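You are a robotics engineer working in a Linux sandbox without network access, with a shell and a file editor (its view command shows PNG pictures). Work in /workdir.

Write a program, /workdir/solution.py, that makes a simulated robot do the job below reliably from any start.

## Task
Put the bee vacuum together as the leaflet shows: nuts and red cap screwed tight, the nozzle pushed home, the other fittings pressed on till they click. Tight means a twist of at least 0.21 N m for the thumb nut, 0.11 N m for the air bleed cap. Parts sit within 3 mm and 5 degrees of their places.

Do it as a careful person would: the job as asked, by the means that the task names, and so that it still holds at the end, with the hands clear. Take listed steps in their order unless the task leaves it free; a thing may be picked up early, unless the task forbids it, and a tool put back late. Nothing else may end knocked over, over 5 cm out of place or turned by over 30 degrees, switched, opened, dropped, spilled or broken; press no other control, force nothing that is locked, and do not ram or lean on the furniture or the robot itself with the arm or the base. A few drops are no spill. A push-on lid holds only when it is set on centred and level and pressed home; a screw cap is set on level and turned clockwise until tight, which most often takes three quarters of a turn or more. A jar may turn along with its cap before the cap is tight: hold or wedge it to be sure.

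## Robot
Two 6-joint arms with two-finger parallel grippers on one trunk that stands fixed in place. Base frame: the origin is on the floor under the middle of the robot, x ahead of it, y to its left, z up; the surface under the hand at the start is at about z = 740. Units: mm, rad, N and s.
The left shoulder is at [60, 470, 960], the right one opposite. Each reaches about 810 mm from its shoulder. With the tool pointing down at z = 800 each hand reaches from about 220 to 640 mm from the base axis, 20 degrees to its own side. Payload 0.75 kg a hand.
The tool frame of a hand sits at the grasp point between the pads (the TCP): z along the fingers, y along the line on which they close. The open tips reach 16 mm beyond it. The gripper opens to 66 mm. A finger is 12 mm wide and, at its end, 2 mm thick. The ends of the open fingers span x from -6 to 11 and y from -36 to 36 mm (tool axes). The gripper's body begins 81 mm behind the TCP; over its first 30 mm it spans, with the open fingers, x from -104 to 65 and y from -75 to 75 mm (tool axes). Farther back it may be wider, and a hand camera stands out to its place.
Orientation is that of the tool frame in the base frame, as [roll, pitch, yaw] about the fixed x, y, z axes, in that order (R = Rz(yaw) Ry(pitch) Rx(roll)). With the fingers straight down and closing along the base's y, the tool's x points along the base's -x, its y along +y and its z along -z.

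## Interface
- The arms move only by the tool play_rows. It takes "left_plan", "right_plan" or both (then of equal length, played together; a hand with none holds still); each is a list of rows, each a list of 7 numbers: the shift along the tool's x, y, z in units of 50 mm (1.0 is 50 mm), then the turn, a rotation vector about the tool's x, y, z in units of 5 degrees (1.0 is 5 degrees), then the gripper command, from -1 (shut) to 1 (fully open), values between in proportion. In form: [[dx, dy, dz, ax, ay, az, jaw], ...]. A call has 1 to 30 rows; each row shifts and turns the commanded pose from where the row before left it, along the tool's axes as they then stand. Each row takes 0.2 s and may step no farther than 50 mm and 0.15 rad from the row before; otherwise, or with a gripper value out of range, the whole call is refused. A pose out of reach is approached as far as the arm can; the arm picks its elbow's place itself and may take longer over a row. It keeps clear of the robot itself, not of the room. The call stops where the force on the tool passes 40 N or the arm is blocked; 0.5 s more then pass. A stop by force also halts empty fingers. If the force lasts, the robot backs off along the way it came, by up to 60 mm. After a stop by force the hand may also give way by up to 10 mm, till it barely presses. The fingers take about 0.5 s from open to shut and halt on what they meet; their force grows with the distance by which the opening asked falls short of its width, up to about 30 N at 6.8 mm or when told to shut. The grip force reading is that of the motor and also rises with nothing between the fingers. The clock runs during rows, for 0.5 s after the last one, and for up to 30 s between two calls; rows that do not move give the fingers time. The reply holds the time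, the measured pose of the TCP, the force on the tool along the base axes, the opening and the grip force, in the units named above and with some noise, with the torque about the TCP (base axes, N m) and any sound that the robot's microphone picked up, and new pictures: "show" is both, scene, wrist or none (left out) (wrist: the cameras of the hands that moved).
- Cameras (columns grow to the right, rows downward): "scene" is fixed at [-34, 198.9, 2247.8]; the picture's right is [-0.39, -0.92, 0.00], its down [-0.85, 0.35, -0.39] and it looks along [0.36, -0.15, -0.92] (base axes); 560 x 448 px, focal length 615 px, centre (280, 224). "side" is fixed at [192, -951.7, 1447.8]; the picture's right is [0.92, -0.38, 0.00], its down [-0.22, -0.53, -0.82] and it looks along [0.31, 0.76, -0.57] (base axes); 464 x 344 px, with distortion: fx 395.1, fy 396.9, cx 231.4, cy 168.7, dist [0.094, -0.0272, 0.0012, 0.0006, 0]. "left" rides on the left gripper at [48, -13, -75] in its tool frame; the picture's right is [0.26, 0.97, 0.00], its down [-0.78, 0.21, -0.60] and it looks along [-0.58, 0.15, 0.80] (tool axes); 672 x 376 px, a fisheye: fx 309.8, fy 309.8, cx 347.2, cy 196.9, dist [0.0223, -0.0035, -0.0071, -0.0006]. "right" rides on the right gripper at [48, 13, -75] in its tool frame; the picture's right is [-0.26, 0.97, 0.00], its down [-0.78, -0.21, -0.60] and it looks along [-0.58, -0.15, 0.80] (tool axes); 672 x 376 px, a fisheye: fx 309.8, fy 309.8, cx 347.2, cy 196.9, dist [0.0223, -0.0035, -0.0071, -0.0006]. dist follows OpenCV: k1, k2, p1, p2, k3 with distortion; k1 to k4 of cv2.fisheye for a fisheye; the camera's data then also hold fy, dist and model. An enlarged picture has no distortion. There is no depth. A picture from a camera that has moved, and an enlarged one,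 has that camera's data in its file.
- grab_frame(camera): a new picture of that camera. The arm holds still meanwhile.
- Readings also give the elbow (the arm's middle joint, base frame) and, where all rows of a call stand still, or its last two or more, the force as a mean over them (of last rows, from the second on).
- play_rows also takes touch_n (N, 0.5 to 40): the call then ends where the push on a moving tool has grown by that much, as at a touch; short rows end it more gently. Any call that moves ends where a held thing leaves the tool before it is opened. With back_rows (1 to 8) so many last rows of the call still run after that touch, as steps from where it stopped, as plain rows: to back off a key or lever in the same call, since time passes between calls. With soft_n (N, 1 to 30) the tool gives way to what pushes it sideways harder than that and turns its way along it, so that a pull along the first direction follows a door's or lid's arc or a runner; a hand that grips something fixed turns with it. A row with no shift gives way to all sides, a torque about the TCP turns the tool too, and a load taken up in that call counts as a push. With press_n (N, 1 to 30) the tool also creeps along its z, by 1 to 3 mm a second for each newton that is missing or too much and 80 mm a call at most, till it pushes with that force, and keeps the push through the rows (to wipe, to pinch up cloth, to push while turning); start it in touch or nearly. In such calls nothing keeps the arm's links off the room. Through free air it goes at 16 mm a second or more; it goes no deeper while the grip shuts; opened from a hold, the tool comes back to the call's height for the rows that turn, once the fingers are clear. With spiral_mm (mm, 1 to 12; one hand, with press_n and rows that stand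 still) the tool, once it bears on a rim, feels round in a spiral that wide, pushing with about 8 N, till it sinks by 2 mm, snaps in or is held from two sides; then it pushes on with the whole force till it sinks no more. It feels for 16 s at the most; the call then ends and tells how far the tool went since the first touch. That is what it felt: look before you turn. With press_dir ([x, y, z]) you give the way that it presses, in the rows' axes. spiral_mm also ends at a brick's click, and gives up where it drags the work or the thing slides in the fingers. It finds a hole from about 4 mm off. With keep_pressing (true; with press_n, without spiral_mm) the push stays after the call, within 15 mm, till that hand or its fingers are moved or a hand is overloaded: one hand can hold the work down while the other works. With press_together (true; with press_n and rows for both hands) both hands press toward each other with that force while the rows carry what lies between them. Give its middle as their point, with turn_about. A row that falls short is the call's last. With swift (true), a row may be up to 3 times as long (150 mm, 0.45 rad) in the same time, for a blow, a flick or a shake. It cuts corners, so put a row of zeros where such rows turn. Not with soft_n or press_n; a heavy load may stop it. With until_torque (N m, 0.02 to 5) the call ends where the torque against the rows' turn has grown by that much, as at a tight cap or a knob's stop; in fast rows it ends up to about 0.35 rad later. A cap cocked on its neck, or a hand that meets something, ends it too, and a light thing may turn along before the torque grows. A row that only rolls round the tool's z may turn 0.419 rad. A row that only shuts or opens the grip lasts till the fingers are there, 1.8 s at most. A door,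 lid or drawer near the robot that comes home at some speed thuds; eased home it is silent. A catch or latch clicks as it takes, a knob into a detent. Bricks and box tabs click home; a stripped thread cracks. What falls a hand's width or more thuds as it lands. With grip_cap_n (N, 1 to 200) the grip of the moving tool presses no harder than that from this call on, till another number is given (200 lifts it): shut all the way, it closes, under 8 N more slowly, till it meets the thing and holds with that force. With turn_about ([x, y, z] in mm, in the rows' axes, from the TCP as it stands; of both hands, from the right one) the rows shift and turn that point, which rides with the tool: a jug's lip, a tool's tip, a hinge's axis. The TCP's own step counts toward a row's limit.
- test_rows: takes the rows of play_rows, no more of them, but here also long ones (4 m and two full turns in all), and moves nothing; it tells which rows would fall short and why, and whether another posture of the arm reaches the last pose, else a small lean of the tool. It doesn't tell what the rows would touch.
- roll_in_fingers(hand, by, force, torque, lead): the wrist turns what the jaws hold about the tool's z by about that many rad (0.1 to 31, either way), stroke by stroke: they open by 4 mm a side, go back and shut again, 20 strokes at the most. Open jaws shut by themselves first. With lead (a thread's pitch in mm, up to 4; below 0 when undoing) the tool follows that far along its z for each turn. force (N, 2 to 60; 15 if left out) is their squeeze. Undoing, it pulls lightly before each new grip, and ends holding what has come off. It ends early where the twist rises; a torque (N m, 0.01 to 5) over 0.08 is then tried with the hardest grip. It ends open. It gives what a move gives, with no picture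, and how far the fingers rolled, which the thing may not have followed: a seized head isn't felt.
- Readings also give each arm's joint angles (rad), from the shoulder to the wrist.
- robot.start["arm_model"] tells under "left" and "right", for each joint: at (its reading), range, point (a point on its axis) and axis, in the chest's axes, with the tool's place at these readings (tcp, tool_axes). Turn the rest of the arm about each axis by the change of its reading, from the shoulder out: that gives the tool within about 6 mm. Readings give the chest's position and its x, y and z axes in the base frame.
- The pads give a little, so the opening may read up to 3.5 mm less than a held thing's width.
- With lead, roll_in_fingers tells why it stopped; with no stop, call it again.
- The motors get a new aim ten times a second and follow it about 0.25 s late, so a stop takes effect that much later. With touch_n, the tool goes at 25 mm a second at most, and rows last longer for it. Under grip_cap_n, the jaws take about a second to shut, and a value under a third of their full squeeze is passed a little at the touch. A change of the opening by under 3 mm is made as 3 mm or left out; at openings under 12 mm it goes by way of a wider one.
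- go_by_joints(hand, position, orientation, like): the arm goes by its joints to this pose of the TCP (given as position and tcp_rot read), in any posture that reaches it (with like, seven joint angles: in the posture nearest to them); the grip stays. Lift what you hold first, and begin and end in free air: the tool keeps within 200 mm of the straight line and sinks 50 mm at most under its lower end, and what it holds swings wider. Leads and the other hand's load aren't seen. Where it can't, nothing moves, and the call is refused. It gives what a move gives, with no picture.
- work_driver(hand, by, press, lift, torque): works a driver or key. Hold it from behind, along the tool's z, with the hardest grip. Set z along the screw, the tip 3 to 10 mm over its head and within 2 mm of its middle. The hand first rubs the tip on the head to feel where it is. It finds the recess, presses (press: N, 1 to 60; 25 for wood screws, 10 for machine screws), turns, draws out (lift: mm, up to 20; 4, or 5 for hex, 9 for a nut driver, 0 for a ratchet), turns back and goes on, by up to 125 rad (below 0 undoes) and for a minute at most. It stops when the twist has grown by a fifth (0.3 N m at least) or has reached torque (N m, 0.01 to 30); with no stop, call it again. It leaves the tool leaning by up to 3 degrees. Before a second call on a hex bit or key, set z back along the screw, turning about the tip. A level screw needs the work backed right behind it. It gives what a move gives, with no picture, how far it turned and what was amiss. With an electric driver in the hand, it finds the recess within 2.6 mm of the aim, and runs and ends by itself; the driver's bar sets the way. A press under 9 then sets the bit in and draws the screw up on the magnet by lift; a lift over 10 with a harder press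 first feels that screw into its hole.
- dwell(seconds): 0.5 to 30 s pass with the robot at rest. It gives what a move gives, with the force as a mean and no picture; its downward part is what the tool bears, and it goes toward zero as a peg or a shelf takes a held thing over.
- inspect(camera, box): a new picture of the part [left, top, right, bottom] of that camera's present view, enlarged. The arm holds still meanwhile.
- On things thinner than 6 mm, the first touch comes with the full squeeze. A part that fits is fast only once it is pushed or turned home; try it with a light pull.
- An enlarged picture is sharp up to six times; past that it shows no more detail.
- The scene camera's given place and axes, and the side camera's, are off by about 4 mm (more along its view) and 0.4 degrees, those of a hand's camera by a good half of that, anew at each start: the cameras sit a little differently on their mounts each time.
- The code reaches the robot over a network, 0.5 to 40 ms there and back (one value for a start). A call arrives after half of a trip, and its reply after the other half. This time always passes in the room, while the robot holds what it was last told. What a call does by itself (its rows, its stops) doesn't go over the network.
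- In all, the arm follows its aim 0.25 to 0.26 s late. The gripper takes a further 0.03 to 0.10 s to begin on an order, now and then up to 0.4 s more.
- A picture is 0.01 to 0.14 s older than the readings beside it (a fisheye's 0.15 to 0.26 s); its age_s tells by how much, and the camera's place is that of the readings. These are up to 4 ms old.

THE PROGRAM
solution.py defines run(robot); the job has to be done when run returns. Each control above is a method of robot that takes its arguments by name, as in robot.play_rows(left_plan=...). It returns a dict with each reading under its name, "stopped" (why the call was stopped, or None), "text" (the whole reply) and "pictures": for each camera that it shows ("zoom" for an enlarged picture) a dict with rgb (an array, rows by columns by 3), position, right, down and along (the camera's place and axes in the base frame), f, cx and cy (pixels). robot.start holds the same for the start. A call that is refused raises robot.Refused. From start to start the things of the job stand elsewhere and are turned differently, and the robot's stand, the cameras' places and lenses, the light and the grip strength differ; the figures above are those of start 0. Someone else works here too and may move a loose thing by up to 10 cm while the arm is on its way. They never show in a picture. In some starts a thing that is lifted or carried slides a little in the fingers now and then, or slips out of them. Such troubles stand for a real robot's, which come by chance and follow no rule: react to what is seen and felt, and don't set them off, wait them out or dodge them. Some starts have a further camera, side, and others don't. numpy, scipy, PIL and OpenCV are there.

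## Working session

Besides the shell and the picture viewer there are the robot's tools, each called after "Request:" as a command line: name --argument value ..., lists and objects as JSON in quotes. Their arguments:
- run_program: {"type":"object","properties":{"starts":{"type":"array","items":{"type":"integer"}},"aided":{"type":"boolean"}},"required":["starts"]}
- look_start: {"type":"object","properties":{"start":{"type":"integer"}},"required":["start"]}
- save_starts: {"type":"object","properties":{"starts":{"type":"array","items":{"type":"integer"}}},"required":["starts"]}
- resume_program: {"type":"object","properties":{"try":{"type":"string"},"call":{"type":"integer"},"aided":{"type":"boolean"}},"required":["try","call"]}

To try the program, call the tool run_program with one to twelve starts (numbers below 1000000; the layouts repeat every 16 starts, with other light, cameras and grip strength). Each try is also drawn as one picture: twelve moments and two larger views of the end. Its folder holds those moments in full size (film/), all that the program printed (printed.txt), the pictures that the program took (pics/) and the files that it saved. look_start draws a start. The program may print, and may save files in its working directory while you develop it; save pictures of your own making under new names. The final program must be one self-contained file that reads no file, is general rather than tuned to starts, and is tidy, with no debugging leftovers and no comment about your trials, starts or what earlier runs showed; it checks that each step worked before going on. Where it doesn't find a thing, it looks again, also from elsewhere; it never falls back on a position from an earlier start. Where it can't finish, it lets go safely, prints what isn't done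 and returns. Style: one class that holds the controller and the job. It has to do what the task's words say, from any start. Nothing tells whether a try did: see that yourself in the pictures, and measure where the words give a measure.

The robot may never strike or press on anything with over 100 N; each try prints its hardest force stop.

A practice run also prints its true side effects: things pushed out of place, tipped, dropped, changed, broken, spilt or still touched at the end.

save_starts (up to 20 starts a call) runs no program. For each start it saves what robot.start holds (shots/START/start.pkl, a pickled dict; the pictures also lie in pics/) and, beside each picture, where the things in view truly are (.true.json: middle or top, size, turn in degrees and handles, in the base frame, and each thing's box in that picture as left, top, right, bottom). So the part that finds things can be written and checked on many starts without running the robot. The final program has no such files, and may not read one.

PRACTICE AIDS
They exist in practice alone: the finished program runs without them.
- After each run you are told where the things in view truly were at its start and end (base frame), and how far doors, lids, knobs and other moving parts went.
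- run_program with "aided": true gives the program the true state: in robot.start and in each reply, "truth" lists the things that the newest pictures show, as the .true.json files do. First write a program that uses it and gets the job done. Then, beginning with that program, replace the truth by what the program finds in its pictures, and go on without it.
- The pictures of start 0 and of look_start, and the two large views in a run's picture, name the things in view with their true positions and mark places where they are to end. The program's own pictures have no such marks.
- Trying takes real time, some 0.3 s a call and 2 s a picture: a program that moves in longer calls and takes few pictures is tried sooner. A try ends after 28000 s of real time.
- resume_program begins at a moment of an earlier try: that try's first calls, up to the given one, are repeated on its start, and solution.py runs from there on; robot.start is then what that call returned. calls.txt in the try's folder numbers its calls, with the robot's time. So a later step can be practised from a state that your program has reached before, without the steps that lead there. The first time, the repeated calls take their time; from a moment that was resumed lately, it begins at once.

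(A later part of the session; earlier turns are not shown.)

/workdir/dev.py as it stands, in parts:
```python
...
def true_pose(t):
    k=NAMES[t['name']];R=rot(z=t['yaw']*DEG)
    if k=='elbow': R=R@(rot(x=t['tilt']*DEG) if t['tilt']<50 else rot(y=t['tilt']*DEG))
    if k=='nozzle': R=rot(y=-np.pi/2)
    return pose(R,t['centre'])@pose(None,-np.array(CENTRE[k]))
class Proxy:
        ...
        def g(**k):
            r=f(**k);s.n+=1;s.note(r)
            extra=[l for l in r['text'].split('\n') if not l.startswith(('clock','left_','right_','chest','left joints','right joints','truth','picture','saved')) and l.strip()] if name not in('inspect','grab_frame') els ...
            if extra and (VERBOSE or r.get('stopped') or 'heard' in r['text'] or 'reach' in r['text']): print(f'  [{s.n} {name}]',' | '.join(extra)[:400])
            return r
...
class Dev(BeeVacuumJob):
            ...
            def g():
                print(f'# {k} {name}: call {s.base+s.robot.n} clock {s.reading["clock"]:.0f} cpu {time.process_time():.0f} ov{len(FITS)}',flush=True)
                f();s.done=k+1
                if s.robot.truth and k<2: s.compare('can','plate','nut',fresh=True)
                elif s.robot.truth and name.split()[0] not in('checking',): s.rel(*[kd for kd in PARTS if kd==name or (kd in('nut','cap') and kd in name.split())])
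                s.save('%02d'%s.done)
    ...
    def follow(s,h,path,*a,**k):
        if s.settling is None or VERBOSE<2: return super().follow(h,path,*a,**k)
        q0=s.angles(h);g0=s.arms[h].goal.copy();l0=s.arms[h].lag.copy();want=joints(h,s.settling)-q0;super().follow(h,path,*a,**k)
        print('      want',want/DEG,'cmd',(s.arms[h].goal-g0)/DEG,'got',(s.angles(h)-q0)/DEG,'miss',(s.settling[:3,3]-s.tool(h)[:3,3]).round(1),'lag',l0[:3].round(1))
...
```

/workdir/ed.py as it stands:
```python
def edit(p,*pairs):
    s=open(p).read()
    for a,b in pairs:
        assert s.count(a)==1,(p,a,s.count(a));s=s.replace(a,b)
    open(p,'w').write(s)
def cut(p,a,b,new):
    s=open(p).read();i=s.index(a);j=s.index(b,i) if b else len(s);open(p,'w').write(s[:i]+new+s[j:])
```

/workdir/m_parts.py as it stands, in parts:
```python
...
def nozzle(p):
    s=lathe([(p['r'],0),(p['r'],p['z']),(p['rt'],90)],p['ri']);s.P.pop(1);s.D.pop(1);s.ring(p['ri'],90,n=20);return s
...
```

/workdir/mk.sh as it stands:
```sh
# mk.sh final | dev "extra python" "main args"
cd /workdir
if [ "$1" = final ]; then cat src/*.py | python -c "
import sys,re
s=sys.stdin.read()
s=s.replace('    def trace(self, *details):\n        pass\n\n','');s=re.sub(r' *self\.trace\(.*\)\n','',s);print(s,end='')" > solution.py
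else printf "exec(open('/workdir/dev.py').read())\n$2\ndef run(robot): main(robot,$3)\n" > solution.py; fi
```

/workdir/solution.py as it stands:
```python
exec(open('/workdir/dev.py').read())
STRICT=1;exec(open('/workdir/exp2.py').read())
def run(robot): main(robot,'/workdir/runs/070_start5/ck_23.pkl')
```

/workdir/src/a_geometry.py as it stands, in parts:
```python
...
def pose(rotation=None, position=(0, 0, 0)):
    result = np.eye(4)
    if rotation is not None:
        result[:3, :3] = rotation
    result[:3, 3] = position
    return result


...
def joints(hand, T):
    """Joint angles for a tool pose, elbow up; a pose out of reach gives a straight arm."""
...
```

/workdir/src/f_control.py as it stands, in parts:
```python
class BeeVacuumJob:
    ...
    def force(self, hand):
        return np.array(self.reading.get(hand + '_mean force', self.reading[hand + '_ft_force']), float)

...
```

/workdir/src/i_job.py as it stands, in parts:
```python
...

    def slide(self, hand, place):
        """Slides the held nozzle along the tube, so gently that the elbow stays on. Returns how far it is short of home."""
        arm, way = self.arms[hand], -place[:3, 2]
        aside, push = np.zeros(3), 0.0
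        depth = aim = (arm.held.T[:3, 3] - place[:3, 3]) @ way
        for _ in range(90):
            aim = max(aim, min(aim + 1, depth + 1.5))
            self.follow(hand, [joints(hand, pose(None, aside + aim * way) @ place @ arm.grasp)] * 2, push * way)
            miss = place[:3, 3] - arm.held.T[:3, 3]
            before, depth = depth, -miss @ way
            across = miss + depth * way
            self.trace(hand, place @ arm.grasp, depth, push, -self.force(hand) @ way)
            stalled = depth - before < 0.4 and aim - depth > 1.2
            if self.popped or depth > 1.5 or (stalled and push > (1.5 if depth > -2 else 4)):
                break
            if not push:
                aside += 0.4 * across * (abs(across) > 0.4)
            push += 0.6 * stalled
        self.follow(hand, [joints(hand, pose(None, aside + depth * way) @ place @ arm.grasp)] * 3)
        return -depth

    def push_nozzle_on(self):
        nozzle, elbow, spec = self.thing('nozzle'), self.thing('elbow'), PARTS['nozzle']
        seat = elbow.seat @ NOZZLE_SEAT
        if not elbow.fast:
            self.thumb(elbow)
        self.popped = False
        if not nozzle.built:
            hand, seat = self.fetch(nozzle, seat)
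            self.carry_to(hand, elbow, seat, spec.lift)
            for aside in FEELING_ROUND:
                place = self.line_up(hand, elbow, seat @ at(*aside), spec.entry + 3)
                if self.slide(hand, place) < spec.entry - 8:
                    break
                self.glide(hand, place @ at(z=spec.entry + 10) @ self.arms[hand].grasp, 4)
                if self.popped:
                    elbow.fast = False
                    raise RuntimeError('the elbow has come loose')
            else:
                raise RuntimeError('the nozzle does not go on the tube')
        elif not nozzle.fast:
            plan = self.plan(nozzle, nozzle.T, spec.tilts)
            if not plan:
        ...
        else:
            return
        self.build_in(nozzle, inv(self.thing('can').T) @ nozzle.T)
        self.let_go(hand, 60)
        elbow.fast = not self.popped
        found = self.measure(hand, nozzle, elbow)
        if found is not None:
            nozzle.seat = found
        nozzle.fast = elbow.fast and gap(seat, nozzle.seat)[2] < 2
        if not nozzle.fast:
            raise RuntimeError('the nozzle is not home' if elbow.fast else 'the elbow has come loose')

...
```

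```bash
cd /workdir && cat > exp2.py <<'EOF'
def trace(s,h,T,depth,push,felt):
    place=T@inv(s.arms[h].grasp);N=s.arms[h].held.T;g=gap(place,N);up=place[:3,:3].T@[0,0,1];R=np.array([np.cross([0,0,1],place[:3,2]),[0,0,1],place[:3,2]])
    s.robot.grab_frame(camera=h);t=s.robot.truth;e=t['inlet elbow'][0] if 0 else t['elbow'][0];n=t['nozzle'][0]
    print(' d %.1f push %.1f'%(depth,push),'off(side,up)',(R@(N[:3,3]-place[:3,3]))[:2].round(1),'rot',(R@place[:3,:3]@g[3:]/DEG)[:2].round(1),'F',(R@s.force(h)).round(0),'elb',e['centre'],e['yaw'],e['tilt'],'noz',n['centre'],n['yaw'],n['tilt'])
Dev.trace=trace
EOF
bash mk.sh dev "STRICT=1;exec(open('/workdir/exp2.py').read())" "'/workdir/runs/070_start5/ck_23.pkl'"
```

```text
(no output)
```

Request:
resume_program --try "070_start5" --call 1104 --aided true

```text
start 5: the program ran to its end; ended at 1716 s after 111 calls; force stops 0; side effects: none; picture: runs/072_start5/film.png
truly, at the start (base frame, mm): vacuum can middle [441.0, 139.0, 808.0], turned -89.0 degrees; mesh catch cage middle [489.0, 317.0, 790.0], turned -89.0 degrees; seal ring middle [326.0, 364.0, 744.0], turned -3.0 degrees; vacuum top plate middle [404.0, -108.0, 753.0], turned 6.0 degrees; fan filter middle [395.0, 588.0, 749.0], turned -158.0 degrees; suction nozzle middle [400.0, -284.0, 765.0], turned -90.0 degrees; catch cage top middle [638.0, 438.0, 751.0], turned -59.0 degrees; thumb nut middle [440.0, 513.0, 748.0], turned 3.0 degrees; thumb nut middle [615.0, 224.0, 748.0], turned 99.0 degrees; thumb nut middle [242.0, 170.0, 748.0], turned -84.0 degrees; air bleed cap middle [531.0, 672.0, 748.0], turned -39.0 degrees; fan motor middle [638.0, 118.0, 777.0], turned 76.0 degrees; exhaust muffler middle [427.0,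 -416.0, 753.0], turned 130.0 degrees; battery pack middle [573.0, -90.0, 765.0], turned 178.0 degrees; inlet elbow middle [557.0, -377.0, 761.0], turned 55.0 degrees
truly, at the end (base frame, mm): vacuum can middle [371.0, 149.0, 808.0], turned -65.0 degrees; seal ring middle [360.0, 145.0, 859.0], turned 9.0 degrees; vacuum top plate middle [371.0, 149.0, 876.0], turned -65.0 degrees; suction nozzle middle [271.0, 104.0, 922.0], turned -64.0 degrees; thumb nut middle [291.0, 214.0, 877.0], turned 106.0 degrees; thumb nut middle [368.0, 46.0, 877.0], turned -144.0 degrees; thumb nut middle [449.0, 185.0, 877.0], turned 13.0 degrees; air bleed cap middle [307.0, 120.0, 877.0], turned 53.0 degrees; fan motor middle [362.0, 194.0, 907.0], turned 69.0 degrees; exhaust muffler middle [363.0, 194.0, 947.0], turned -28.0 degrees; battery pack middle [397.0, 107.0, 894.0], turned 114.0 degrees; inlet elbow middle [333.0, 132.0, 903.0], turned -66.0 degrees; honeycomb pack middle [350.0, -810.0, 753.0], turned -86.0 degrees; yellow mailer left inner wall middle [370.0, -938.0, 741.0], turned to 0.0 degrees (shut 90.0, open 0.0); yellow mailer left front ear middle [283.0, -1009.0, 741.0], turned to -0.0 degrees (shut 90.0, open 0.0)
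truly, parts that move: yellow mailer left inner wall turns from 90 (shut) to 0 (open) degrees: 0 at the start, 0 to 0 on the way, 0 at the end; yellow mailer left front ear turns from 90 (shut) to 0 (open) degrees: -0 at the start, -0 to -0 on the way, -0 at the end
3.0, 132.0, 903.0] -66.0 0 noz [260.0, 99.0, 924.0] -66.0 90
 d -11.8 push 2.4 off(side,up) [ 0.7 -0.3] rot [0.3 0.1] F [ 2. -0.  4.] elb [333.0, 132.0, 903.0] -66.0 0 noz [261.0, 99.0, 924.0] -66.0 90
 d -10.4 push 2.4 off(side,up) [ 0.6 -0.3] rot [0.4 0.1] F [ 0. -1.  5.] elb [333.0, 132.0, 903.0] -66.0 0 noz [262.0, 100.0, 924.0] -66.0 90
 d -9.5 push 2.4 off(side,up) [ 0.9 -0.3] rot [0.4 0.1] F [ 2. -2.  5.] elb [333.0, 132.0, 903.0] -66.0 0 noz [263.0, 100.0, 924.0] -66.0 90
 d -9.5 push 2.4 off(side,up) [ 1.  -0.2] rot [0.4 0.1] F [ 1. -2.  4.] elb [333.0, 132.0, 903.0] -66.0 0 noz [263.0, 100.0, 924.0] -66.0 90
 d -8.7 push 2.4 off(side,up) [ 0.8 -0. ] rot [0.4 0.2] F [ 2. -0.  4.] elb [333.0, 132.0, 903.0] -66.0 0 noz [264.0, 100.0, 924.0] -66.0 90
 d -7.8 push 2.4 off(side,up) [ 0.9 -0.3] rot [0.4 0.2] F [1. 0. 3.] elb [333.0, 132.0, 903.0] -66.0 0 noz [265.0, 101.0, 924.0] -66.0 90
 d -5.7 push 2.4 off(side,up) [ 0.8 -0.4] rot [0.4 0. ] F [ 1. -1.  4.] elb [333.0, 132.0, 903.0] -66.0 0 noz [267.0, 102.0, 924.0] -66.0 90
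 d -5.7 push 2.4 off(side,up) [ 0.8 -0.4] rot [0.4 0. ] F [ 2. -0.  2.] elb [333.0, 132.0, 903.0] -66.0 0 noz [267.0, 102.0, 924.0] -66.0 90
 d -3.8 push 2.4 off(side,up) [ 0.7 -0.5] rot [0.3 0. ] F [2. 0. 5.] elb [333.0, 132.0, 903.0] -66.0 0 noz [268.0, 102.0, 924.0] -66.0 90
 d -2.3 push 2.4 off(side,up) [ 0.8 -0.3] rot [0.3 0. ] F [ 1. -0.  4.] elb [333.0, 132.0, 903.0] -66.0 0 noz [270.0, 103.0, 924.0] -66.0 90
 d -2.1 push 2.4 off(side,up) [ 0.8 -0.3] rot [0.3 0. ] F [ 2. -1.  4.] elb [333.0, 132.0, 903.0] -66.0 0 noz [270.0, 103.0, 924.0] -66.0 90
 d -1.3 push 2.4 off(side,up) [ 0.9 -0.4] rot [0.3 0. ] F [ 1. -2.  5.] elb [333.0, 132.0, 903.0] -66.0 0 noz [271.0, 103.0, 924.0] -66.0 90
 d -0.4 push 2.4 off(side,up) [ 0.9 -0.4] rot [0.3 0. ] F [ 1. -1.  4.] elb [333.0, 132.0, 903.0] -66.0 0 noz [271.0, 104.0, 924.0] -66.0 90
 d 0.1 push 2.4 off(side,up) [ 0.9 -0.4] rot [0.3 0. ] F [ 2. -1.  5.] elb [333.0, 132.0, 903.0] -66.0 0 noz [272.0, 104.0, 924.0] -66.0 90
 d 0.2 push 2.4 off(side,up) [ 0.7 -0.4] rot [0.2 0.1] F [ 3. -1.  7.] elb [333.0, 132.0, 903.0] -66.0 0 noz [272.0, 104.0, 924.0] -66.0 90
 d 0.3 push 2.4 off(side,up) [ 0.4 -0.8] rot [-0.   0.2] F [ 4. -0.  7.] elb [333.0, 132.0, 903.0] -66.0 0 noz [272.0, 104.0, 924.0] -66.0 90
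   measured nozzle (array([ -0.82, -50.96, 184.53]), 'lean 95.1')
   TRUE on can nozzle [ 17.5 -55.4 182. ] tilt 94 yaw 65
The bee vacuum is put together.
end: call 1215 clock 1715.9 cpu 3
```

```bash
cd /workdir && cut -c1-200 runs/072_start5/printed.txt | sed 's/\.0,/,/g;s/\.0\]/]/g;s/\.0 / /g' | head -22
```

```text
# 23 nozzle: call 1106 clock 1615 cpu 0 ov0
 take nozzle right at [ 447.82 -282.33] tilt 7 clock 1615.4
   width 32.7 grasp off [1.06 0.12 1.05 0.19 0.42 0.03]
 d -30.1 push 0 off(side,up) [-0.2  0.7] rot [-0.4  0.3] F [-3. -0. -4.] elb [333, 132, 903] -66 0 noz [244, 92, 925] -66 89
 d -28.9 push 0.6 off(side,up) [ 1.5 -1. ] rot [-0.1  0.4] F [-3.  0. -3.] elb [333, 132, 903] -66 0 noz [246, 91, 924] -66 90
 d -27.5 push 0.6 off(side,up) [1.8 1.8] rot [0.2 0.2] F [ 0. -0.  0.] elb [333, 132, 903] -66 0 noz [247, 91, 926] -66 90
 d -25.7 push 0.6 off(side,up) [ 2.4 -1.7] rot [-0.1  0.1] F [ 2. -1.  4.] elb [333, 132, 903] -66 0 noz [249, 92, 923] -66 90
 d -25.3 push 0.6 off(side,up) [ 2.3 -1.6] rot [-0.1  0.2] F [ 2. -0.  3.] elb [333, 132, 903] -66 0 noz [249, 92, 923] -66 90
 d -24.3 push 0.6 off(side,up) [ 1.9 -2.2] rot [-0.1  0.1] F [ 3. -1.  4.] elb [333, 132, 903] -66 0 noz [250, 93, 922] -66 90
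 d -23.1 push 0.6 off(side,up) [ 2.5 -1.3] rot [-0.1  0.1] F [ 3. -1.  3.] elb [333, 132, 903] -66 0 noz [252, 93, 923] -66 90
 d -22.2 push 0.6 off(side,up) [ 1.5 -1.7] rot [-0.1  0.1] F [ 3. -1.  4.] elb [333, 132, 903] -66 0 noz [252, 94, 923] -66 90
 d -21.7 push 0.6 off(side,up) [ 1.3 -1.6] rot [-0.   0.3] F [ 3. -1.  4.] elb [333, 132, 903] -66 0 noz [253, 95, 923] -66 90
 d -21 push 0.6 off(side,up) [ 0.9 -1.6] rot [-0.   0.3] F [ 3. -1.  3.] elb [333, 132, 903] -66 0 noz [253, 95, 923] -66 90
 d -20.5 push 0.6 off(side,up) [ 0.8 -1.4] rot [-0.   0.3] F [ 2. -0.  4.] elb [333, 132, 903] -66 0 noz [253, 95, 923] -66 90
 d -20.4 push 0.6 off(side,up) [ 0.6 -1.3] rot [-0.   0.4] F [ 3. -0.  5.] elb [333, 132, 903] -66 0 noz [253, 96, 923] -66 90
 d -20.2 push 1.2 off(side,up) [ 0.6 -1.3] rot [-0.   0.4] F [3. 1. 4.] elb [333, 132, 903] -66 0 noz [254, 96, 923] -66 90
 d -19.9 push 1.8 off(side,up) [ 0.6 -1.2] rot [-0.   0.4] F [ 1. -0.  4.] elb [333, 132, 903] -66 0 noz [254, 96, 923] -66 90
 d -19.7 push 1.8 off(side,up) [ 0.4 -1. ] rot [-0.   0.4] F [2. 0. 4.] elb [333, 132, 903] -66 0 noz [254, 96, 923] -66 90
 d -17.7 push 2.4 off(side,up) [ 0.5 -0.2] rot [0.2 0.2] F [1. 1. 2.] elb [333, 132, 903] -66 0 noz [256, 97, 924] -66 90
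 d -17.4 push 2.4 off(side,up) [ 0.5 -0.2] rot [0.2 0.2] F [ 2. -0.  3.] elb [333, 132, 903] -66 0 noz [256, 97, 924] -66 90
 d -15.9 push 2.4 off(side,up) [ 0.6 -0.4] rot [0.2 0.2] F [ 2. -1.  4.] elb [333, 132, 903] -66 0 noz [257, 98, 924] -66 90
 d -14.6 push 2.4 off(side,up) [ 0.5 -0.4] rot [0.3 0.1] F [ 1. -1.  4.] elb [333, 132, 903] -66 0 noz [259, 98, 924] -66 90
```

```bash
cd /workdir && python - <<'EOF'
from ed import *
cut('src/i_job.py',"    def slide(self","    def push_nozzle_on",'''    def slide(self, hand, place):
        """Slides the held nozzle along the tube, so gently that the elbow stays on. Returns how far it is short of home."""
        arm, way, entry = self.arms[hand], -place[:3, 2], PARTS['nozzle'].entry
        aside, push, stalls, felt = np.zeros(3), 0.0, 0, []
        depth = aim = (arm.held.T[:3, 3] - place[:3, 3]) @ way
        for _ in range(90):
            free = depth < -entry - 1
            aim = aim + 2 if free else max(aim, min(aim + 1, depth + 1.5))
            self.follow(hand, [joints(hand, pose(None, aside + aim * way) @ place @ arm.grasp)] * 3, push * way)
            miss = place[:3, 3] - arm.held.T[:3, 3]
            before, depth = depth, -miss @ way
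            felt.append(-self.force(hand) @ way)
            self.trace(hand, place @ arm.grasp, depth, push, felt[-1])
            stalls = stalls + 1 if depth - before < 0.35 and aim - depth > (4 if free else 1.2) else 0
            near = depth > -2
            if self.popped or depth > 1.2 or (near and push and (stalls > 1 or felt[-1] > np.median(felt[-8:]) + 2)):
                break
            if stalls > 1 and (free or push > 3.2):
                break
            if free:
                aside += np.clip(0.5 * (miss + depth * way), -0.6, 0.6)
            elif stalls and not (near and push):
                push += 0.5
        self.follow(hand, [joints(hand, pose(None, aside + depth * way) @ place @ arm.grasp)] * 3)
        return -depth

''')
edit('src/i_job.py',("seat @ at(*aside), spec.entry + 3)\n                if self.slide","seat @ at(*aside), spec.entry + 14)\n                if self.slide"),
("place @ at(z=spec.entry + 10) @ self.arms[hand].grasp, 4)","place @ at(z=spec.entry + 14) @ self.arms[hand].grasp, 4)"),
("gap(seat, nozzle.seat)[2] < 2","gap(seat, nozzle.seat)[2] < 1.8"))
EOF
cat > exp2.py <<'EOF'
def trace(s,h,T,depth,push,felt):
    place=T@inv(s.arms[h].grasp);N=s.arms[h].held.T;R=np.array([np.cross([0,0,1],place[:3,2]),[0,0,1],place[:3,2]])
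    print('%.1f p%.1f f%.1f (%.1f %.1f)'%(depth,push,felt,*(R@(N[:3,3]-place[:3,3]))[:2]),end=' | ')
Dev.trace=trace
EOF
sed -i "s/if k=='nozzle': R=rot(y=-np.pi\/2)/if k=='nozzle': R=rot(z=(t['yaw']+90)*DEG)@rot(y=-np.pi\/2)/" dev.py
bash mk.sh dev "exec(open('/workdir/exp2.py').read())" "'/workdir/runs/070_start5/ck_23.pkl'"
```

```text
(no output)
```

Request:
resume_program --try "070_start5" --call 1104 --aided true

```text
start 5: the program ran to its end; ended at 1714 s after 67 calls; force stops 0; side effects: none; picture: runs/073_start5/film.png
truly, at the start (base frame, mm): vacuum can middle [441.0, 139.0, 808.0], turned -89.0 degrees; mesh catch cage middle [489.0, 317.0, 790.0], turned -89.0 degrees; seal ring middle [326.0, 364.0, 744.0], turned -3.0 degrees; vacuum top plate middle [404.0, -108.0, 753.0], turned 6.0 degrees; fan filter middle [395.0, 588.0, 749.0], turned -158.0 degrees; suction nozzle middle [400.0, -284.0, 765.0], turned -90.0 degrees; catch cage top middle [638.0, 438.0, 751.0], turned -59.0 degrees; thumb nut middle [440.0, 513.0, 748.0], turned 3.0 degrees; thumb nut middle [615.0, 224.0, 748.0], turned 99.0 degrees; thumb nut middle [242.0, 170.0, 748.0], turned -84.0 degrees; air bleed cap middle [531.0, 672.0, 748.0], turned -39.0 degrees; fan motor middle [638.0, 118.0, 777.0], turned 76.0 degrees; exhaust muffler middle [427.0, -416.0, 753.0], turned 130.0 degrees; battery pack middle [573.0, -90.0, 765.0], turned 178.0 degrees; inlet elbow middle [557.0, -377.0, 761.0], turned 55.0 degrees
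truly, at the end (base frame, mm): vacuum can middle [371.0, 150.0, 808.0], turned -65.0 degrees; seal ring middle [360.0, 145.0, 859.0], turned 9.0 degrees; vacuum top plate middle [371.0, 149.0, 876.0], turned -66.0 degrees; suction nozzle middle [271.0, 107.0, 922.0], turned -66.0 degrees; thumb nut middle [291.0, 214.0, 877.0], turned 106.0 degrees; thumb nut middle [367.0, 46.0, 877.0], turned -144.0 degrees; thumb nut middle [449.0, 185.0, 877.0], turned 13.0 degrees; air bleed cap middle [307.0, 120.0, 877.0], turned 53.0 degrees; fan motor middle [362.0, 194.0, 907.0], turned 68.0 degrees; exhaust muffler middle [363.0, 194.0, 947.0], turned -28.0 degrees; battery pack middle [397.0, 107.0, 894.0], turned 114.0 degrees; inlet elbow middle [333.0, 133.0, 904.0], turned -68.0 degrees; honeycomb pack middle [350.0, -810.0, 753.0], turned -86.0 degrees; yellow mailer left inner wall middle [370.0, -938.0, 741.0], turned to 0.0 degrees (shut 90.0, open 0.0)
truly, parts that move: yellow mailer left inner wall turns from 90 (shut) to 0 (open) degrees: 0 at the start, 0 to 0 on the way, 0 at the end
# 23 nozzle: call 1106 clock 1615 cpu 0 ov0
 take nozzle right at [ 447.82 -282.33] tilt 7 clock 1615.4
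   width 32.7 grasp off [-0.63  0.1  -0.04  0.08  0.02 -0.02]
-36.9 p0.0 f2.9 (-0.7 -0.1) | -35.1 p0.0 f2.5 (-0.2 -0.2) | -32.5 p0.0 f3.0 (0.2 -0.1) | -30.4 p0.0 f3.1 (0.3 -0.1) | -28.6 p0.0 f3.3 (0.3 -0.5) | -27.4 p0.0 f3.5 (-0.1 -0.5) | -25.4 p0.0 f3.5 (0.2 0.6) | -24.5 p0.0 f3.4 (-0.0 0.3) | -23.2 p0.0 f3.6 (0.1 -0.4) | -21.9 p0.0 f3.4 (0.0 0.4) | -21.3 p0.0 f3.6 (0.0 -0.2) | -19.9 p0.0 f3.7 (-0.3 -0.2) | -19.4 p0.0 f4.6 (-0.2 -0.5) | -18.4 p0.0 f3.5 (0.1 -0.2) | -17.1 p0.0 f3.7 (-0.0 0.4) | -16.1 p0.0 f3.6 (0.1 0.0) | -15.1 p0.0 f3.4 (-0.0 -0.3) | -14.1 p0.0 f3.7 (-0.0 -0.6) | -13.5 p0.0 f3.9 (-0.1 -0.2) | -11.9 p0.0 f3.3 (-0.2 -0.2) | -10.7 p0.0 f3.7 (-0.3 0.1) | -9.5 p0.0 f4.2 (0.0 -0.5) | -8.7 p0.0 f4.0 (-0.2 -0.1) | -7.3 p0.0 f4.0 (0.1 -0.5) | -6.3 p0.0 f3.7 (-0.2 0.2) | -5.6 p0.0 f3.9 (-0.2 -0.1) | -4.6 p0.0 f3.9 (-0.1 -0.4) | -3.2 p0.0 f3.9 (0.4 -0.7) | -3.2 p0.0 f3.9 (0.3 -0.6) | -1.8 p0.0 f3.9 (0.1 -0.4) | -0.5 p0.0 f4.2 (0.1 -0.1) | -0.5 p0.0 f5.4 (-0.2 -0.1) | -0.3 p0.0 f7.6 (-0.4 -0.3) |   [58 play_rows] heard: pop
0.3 p0.5 f7.0 (-1.0 -0.0) |   [60 play_rows] heard: snap
   measured nozzle (array([ -1.17, -50.27, 183.48]), 'lean 94.1')
   TRUE on can nozzle [ -2.5 -50.3 182. ] tilt 94 yaw 89
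The bee vacuum is put together.
end: call 1171 clock 1713.7 cpu 1
```

```bash
cd /workdir && wc -l src/*.py && cat mk.sh && cat dev.py && cat exp2.py
```

```text
   155 src/a_geometry.py
   179 src/b_models.py
   188 src/c_vision.py
   108 src/d_space.py
    95 src/e_parts.py
   159 src/e_survey.py
   394 src/f_control.py
   341 src/g_handling.py
   115 src/h_screwing.py
   281 src/i_job.py
  2015 total
# mk.sh final | dev "extra python" "main args"
cd /workdir
if [ "$1" = final ]; then cat src/*.py | python -c "
import sys,re
s=sys.stdin.read()
s=s.replace('    def trace(self, *details):\n        pass\n\n','');s=re.sub(r' *self\.trace\(.*\)\n','',s);print(s,end='')" > solution.py
else printf "exec(open('/workdir/dev.py').read())\n$2\ndef run(robot): main(robot,$3)\n" > solution.py; fi
"""development wrapper: logging, overlays, checkpoints"""
import glob,pickle,time,os,sys,traceback,json
SRC=''.join(open(f).read() for f in sorted(glob.glob('/workdir/src/*.py')))
exec(compile(SRC,'/workdir/job.py','exec'))
np.set_printoptions(precision=2,suppress=True,linewidth=200)
NAMES={'vacuum can':'can','mesh catch cage':'cage','seal ring':'ring','vacuum top plate':'plate','fan filter':'filter','suction nozzle':'nozzle','catch cage top':'cage top','thumb nut':'nut','air bleed cap':'cap','fan motor':'motor','exhaust muffler':'muffler','battery pack':'battery','inlet elbow':'elbow'}
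CENTRE={'can':(0,13.5,68),'plate':(0,13.5,13.2),'cage':(0,0,50),'cage top':(0,0,11),'ring':(0,0,4),'nut':(0,0,8),'cap':(0,0,8),'filter':(0,0,9),'motor':(0,0,37.5),'battery':(0,0,25),'muffler':(0,0,13),'nozzle':(0,0,45),'elbow':(0,-28.5,34.5)}
def true_pose(t):
    k=NAMES[t['name']];R=rot(z=t['yaw']*DEG)
    if k=='elbow': R=R@(rot(x=t['tilt']*DEG) if t['tilt']<50 else rot(y=t['tilt']*DEG))
    if k=='nozzle': R=rot(z=(t['yaw']+90)*DEG)@rot(y=-np.pi/2)
    return pose(R,t['centre'])@pose(None,-np.array(CENTRE[k]))
class Proxy:
    def __init__(s,robot): s.r=robot;s.n=0;s.start=robot.start;s.Refused=robot.Refused;s.truth={};s.note(robot.start)
    def note(s,r):
        if r.get('truth'):
            seen={}
            for t in r['truth']:
                if t['name'] in NAMES: seen.setdefault(NAMES[t['name']],[]).append(t)
            s.truth.update(seen);s.fresh=seen
    def __getattr__(s,name):
        f=getattr(s.r,name)
        def g(**k):
            r=f(**k);s.n+=1;s.note(r)
            extra=[l for l in r['text'].split('\n') if not l.startswith(('clock','left_','right_','chest','left joints','right joints','truth','picture','saved')) and l.strip()] if name not in('inspect','grab_frame') else []
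            if extra and (VERBOSE or r.get('stopped') or 'heard' in r['text'] or 'reach' in r['text']): print(f'  [{s.n} {name}]',' | '.join(extra)[:400])
            return r
        return g
_best_fit=best_fit;FITS=[]
def best_fit(view,shape,T,doubt,blockers=()):
    r=_best_fit(view,shape,T,doubt,blockers);name=next((n for n,s in SHAPES.items() if s is shape),'other')
    if not hasattr(view,'id'): view.id=len(FITS);FITS.append(0);view.fits={}
    view.fits[name]=(shape,r,blockers);im=view.rgb.copy()
    for i,(n,(sh,rr,bl)) in enumerate(view.fits.items()):
        P,u,nn=visible_edges(view,sh,rr.T,bl)
        if len(u):
            ro=sh.rough*view.f/norm(apply(rr.T,P.mean(0))-view.camera[:3,3]);d,w=nearest_edges(view,u,nn,3+1.5*ro)
            for p,dd,ww in zip(u,d,w): cv2.circle(im,(int(p[0]*16),int(p[1]*16)),22,(0,255,0) if abs(dd)<1.3+1.3*ro and ww>0 else (255,0,255),-1,cv2.LINE_AA,4)
        cv2.putText(im,'%s %.2f %d'%(n,rr.share,rr.count),(4,40+18*i),0,.6,(255,255,0),2)
    os.makedirs('ov',exist_ok=True);cv2.imwrite('ov/%03d.jpg'%view.id,im[...,::-1]);r.id=view.id
    if VERBOSE: print('    fit ov%03d %s %.2f n%d'%(view.id,name,r.share,r.count),r.T[:3,3].round(1),'lean %.1f'%(lean_of(r.T)/DEG))
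    return r
VERBOSE=0;LOG=None;STRICT=0
class Dev(BeeVacuumJob):
    base=0;done=0;stop_after=99
    def steps(s):
        def wrap_(k,name,f):
            def g():
                print(f'# {k} {name}: call {s.base+s.robot.n} clock {s.reading["clock"]:.0f} cpu {time.process_time():.0f} ov{len(FITS)}',flush=True)
                f();s.done=k+1
                if s.robot.truth and k<2: s.compare('can','plate','nut',fresh=True)
                elif s.robot.truth and name.split()[0] not in('checking',): s.rel(*[kd for kd in PARTS if kd==name or (kd in('nut','cap') and kd in name.split())])
                s.save('%02d'%s.done)
            return g
        return [(name,wrap_(k,name,f)) for k,(name,f) in enumerate(super().steps())][s.done:s.stop_after+1]
    def attempt(s,step):
        def g():
            try: step()
            except (RuntimeError,s.robot.Refused) as e:
                tb=traceback.extract_tb(e.__traceback__);print(f'!! call {s.base+s.robot.n} ov{len(FITS)}','>'.join(f.name for f in tb[2:]),e,flush=True)
                if STRICT: s.snap('fail');raise SystemError
                raise
        return super().attempt(g)
    def shift(s,th,plan):
        print(' shift',th.kind,plan.hand,'to',plan.end[:2,3].round());super().shift(th,plan)
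    def insert(s,h,*a):
        r=super().insert(h,*a);print('   inserted, short %.1f'%r,'clicks',s.clicks);return r
    def held_truth(s,h,tag=''):
        th=s.arms[h].held;s.robot.grab_frame(camera=h);t=s.robot.truth[th.kind][0];T=s.tool(h)@inv(s.arms[h].grasp)
        print('   held',tag,'true',t['centre'],t['yaw'],t['tilt'],'mine',apply(T,CENTRE[th.kind]).round(1),'%.1f %.1f'%(yaw_of(T)/DEG,lean_of(T)/DEG))
    def compare(s,*kinds,fresh=False):
        if fresh: s.robot.grab_frame(camera='scene')
        for th in s.things:
            if (kinds and th.kind not in kinds) or th.kind not in s.robot.truth: continue
            c=apply(th.T,CENTRE[th.kind]);t=min(s.robot.truth[th.kind],key=lambda t:norm(c-t['centre']))
            print('   truth',th.kind,t['centre'],'yaw',t['yaw'],'tilt',t['tilt'],'mine-true',c-t['centre'],'' if PARTS[th.kind].round else 'dyaw %.1f'%(wrap(yaw_of(th.T)-t['yaw']*DEG)/DEG))
    def trace(s,*a):
        if not VERBOSE: return
        if isinstance(a[0],str) and len(a)==1: print('     q5 %.2f twist'%s.angles(a[0])[5],s.twist(a[0]));return
        if len(a)==1: print('   trace',a[0][:3,3],'lean %.1f'%(lean_of(a[0])/DEG));return
        h,T,depth,push,felt=a
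        if VERBOSE: print('     press d %.1f push %.0f felt %.1f side'%(depth,push,felt),(s.tool(h)[:2,3]-T[:2,3]).round(1),s.force(h)[:2].round(0))
    def settle(s,h,T,*a,**k):
        n=s.robot.n;s.settling=T;r=super().settle(h,T,*a,**k);s.settling=None
        if VERBOSE: print('    settle',s.robot.n-n,'left %.2f'%r)
        return r
    def take(s,h,th,g):
        print(' take',th.kind,h,'at',th.T[:2,3],'tilt %.0f'%(np.arccos(-(th.T@g)[2,2])/DEG),'clock',s.reading['clock']);super().take(h,th,g)
        print('   width',s.width(h),'grasp off',gap(g,s.arms[h].grasp)*[1,1,1,1/DEG,1/DEG,1/DEG])
    def measure(s,h,th,base):
        r=super().measure(h,th,base);print('   measured',th.kind,None if r is None else (r[:3,3].round(2),'lean %.1f'%(lean_of(r)/DEG)));return r
    def rel(s,*kinds):
        s.robot.grab_frame(camera='scene');C=true_pose(s.robot.truth['can'][0])
        if not kinds: print('   TRUE can',C[:3,3].round(1),'yaw %.0f'%(yaw_of(C)/DEG))
        for k in kinds:
            for t in s.robot.truth[k]:
                r=inv(C)@true_pose({**t,'tilt':t['tilt'] if k=='elbow' else 0})
                if norm(r[:2,3])<200: print('   TRUE on can',k,r[:3,3].round(1),'tilt',t['tilt'],'yaw %.0f'%(yaw_of(r)/DEG))
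    settling=None
    def follow(s,h,path,*a,**k):
        if s.settling is None or VERBOSE<2: return super().follow(h,path,*a,**k)
        q0=s.angles(h);g0=s.arms[h].goal.copy();l0=s.arms[h].lag.copy();want=joints(h,s.settling)-q0;super().follow(h,path,*a,**k)
        print('      want',want/DEG,'cmd',(s.arms[h].goal-g0)/DEG,'got',(s.angles(h)-q0)/DEG,'miss',(s.settling[:3,3]-s.tool(h)[:3,3]).round(1),'lag',l0[:3].round(1))
    def play_rows(s,h,rows,**k):
        super().play_rows(h,rows,**k)
        if LOG is not None: LOG.append((h,joints(h,s.arms[h].aim),joints(h,s.read(h)),s.force(h),np.array(s.reading[h+'_wrist_torque'])))
    def haul(s,h,path):
        super().haul(h,path);print('   haul',h,'left',gap(s.tool(h),forward(h,path[-1]))*[1,1,1,1/DEG,1/DEG,1/DEG],'clock',s.reading['clock'])
    def observe(s,h,P,pitch=10,turns=range(-90,91,15),dists=(220,260,300,340)):
        o=OTHER[h];pts=np.r_[HAND_BODY,[p for b in(0,25,50) for p in finger_corners(66,b)]];O=apply(s.tool(o),pts);best=[]
        for dist in dists:
            for turn in turns:
                az=np.arctan2(*(P-shoulder(h))[1::-1])+turn*DEG;R=down(az,(90-36-pitch)*DEG);cam=s.arms[h].mount
                d=R@cam[:3,2];T=pose(R,P-dist*d-R@cam[:3,3]);gapo=np.linalg.norm(apply(T,pts)[:,None]-O,axis=2).min()
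                if hand_room(h,T,66,s.obstacles())>15 and gapo>70: best.append((dist+abs(turn)/3,dist,turn,gapo,T))
        _,dist,turn,g,T=min(best,key=lambda b:b[0]);print('observe',dist,turn,g);s.arms[h].opening=66
        s.travel(h,T@at(z=-60));s.glide(h,T)
    def shot(s,h,P,tag,r=25):
        v=s.look(h,P+r*np.r_[np.eye(3),-np.eye(3)],0);os.makedirs('ov',exist_ok=True);cv2.imwrite(f'ov/o_{tag}.jpg',v.rgb[...,::-1]);return v
    def snap(s,tag,P=None,r=130,cams=('side','scene')):
        P=s.thing('can').T[:3,3]+[0,0,130] if P is None else P
        for cam in cams:
            c=s.robot.start['pictures'].get(cam)
            if c is None: continue
            d=P-c['position'];z=d@c['along'];u=c['cx']+c['f']*(d@c['right'])/z;v=c['cy']+c['f']*(d@c['down'])/z;k=c['f']*r/z;H,W=c['rgb'].shape[:2]
            p=s.robot.inspect(camera=cam,box=[int(max(0,u-k)),int(max(0,v-k)),int(min(W,u+k)),int(min(H,v+k))])['pictures']['zoom'];os.makedirs('ov',exist_ok=True);cv2.imwrite(f'ov/s_{tag}_{cam}.jpg',p['rgb'][...,::-1])
    def save(s,tag):
        n=s.base+s.robot.n;pass
        d={k:v for k,v in s.__dict__.items() if k not in('robot','reading')};d['reading']={k:v for k,v in s.reading.items() if k not in('pictures','truth')}
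        pickle.dump((d,n,{k:v for k,v in s.robot.start.items() if k in('pictures','arm_model')},s.robot.truth),open(f'ck_{tag}.pkl','wb'))
    @classmethod
    def load(cls,robot,path):
        d,n,start,truth=pickle.load(open(path,'rb'));s=cls.__new__(cls);s.__dict__.update(d);s.base=n;s.robot=robot
        robot.start={**robot.start,**start};robot.truth={**truth,**robot.truth}
        for a in s.arms.values(): a.bias=np.zeros(6)
        return s

def main(robot,ck=None,stop_after=99):
    r=Proxy(robot);s=Dev.load(r,ck) if ck else Dev(r);s.stop_after=stop_after
    try: s.assemble()
    except SystemError: pass
    print('end: call',s.base+r.n,'clock',s.reading['clock'],'cpu %.0f'%time.process_time())
def trace(s,h,T,depth,push,felt):
    place=T@inv(s.arms[h].grasp);N=s.arms[h].held.T;R=np.array([np.cross([0,0,1],place[:3,2]),[0,0,1],place[:3,2]])
    print('%.1f p%.1f f%.1f (%.1f %.1f)'%(depth,push,felt,*(R@(N[:3,3]-place[:3,3]))[:2]),end=' | ')
Dev.trace=trace
```

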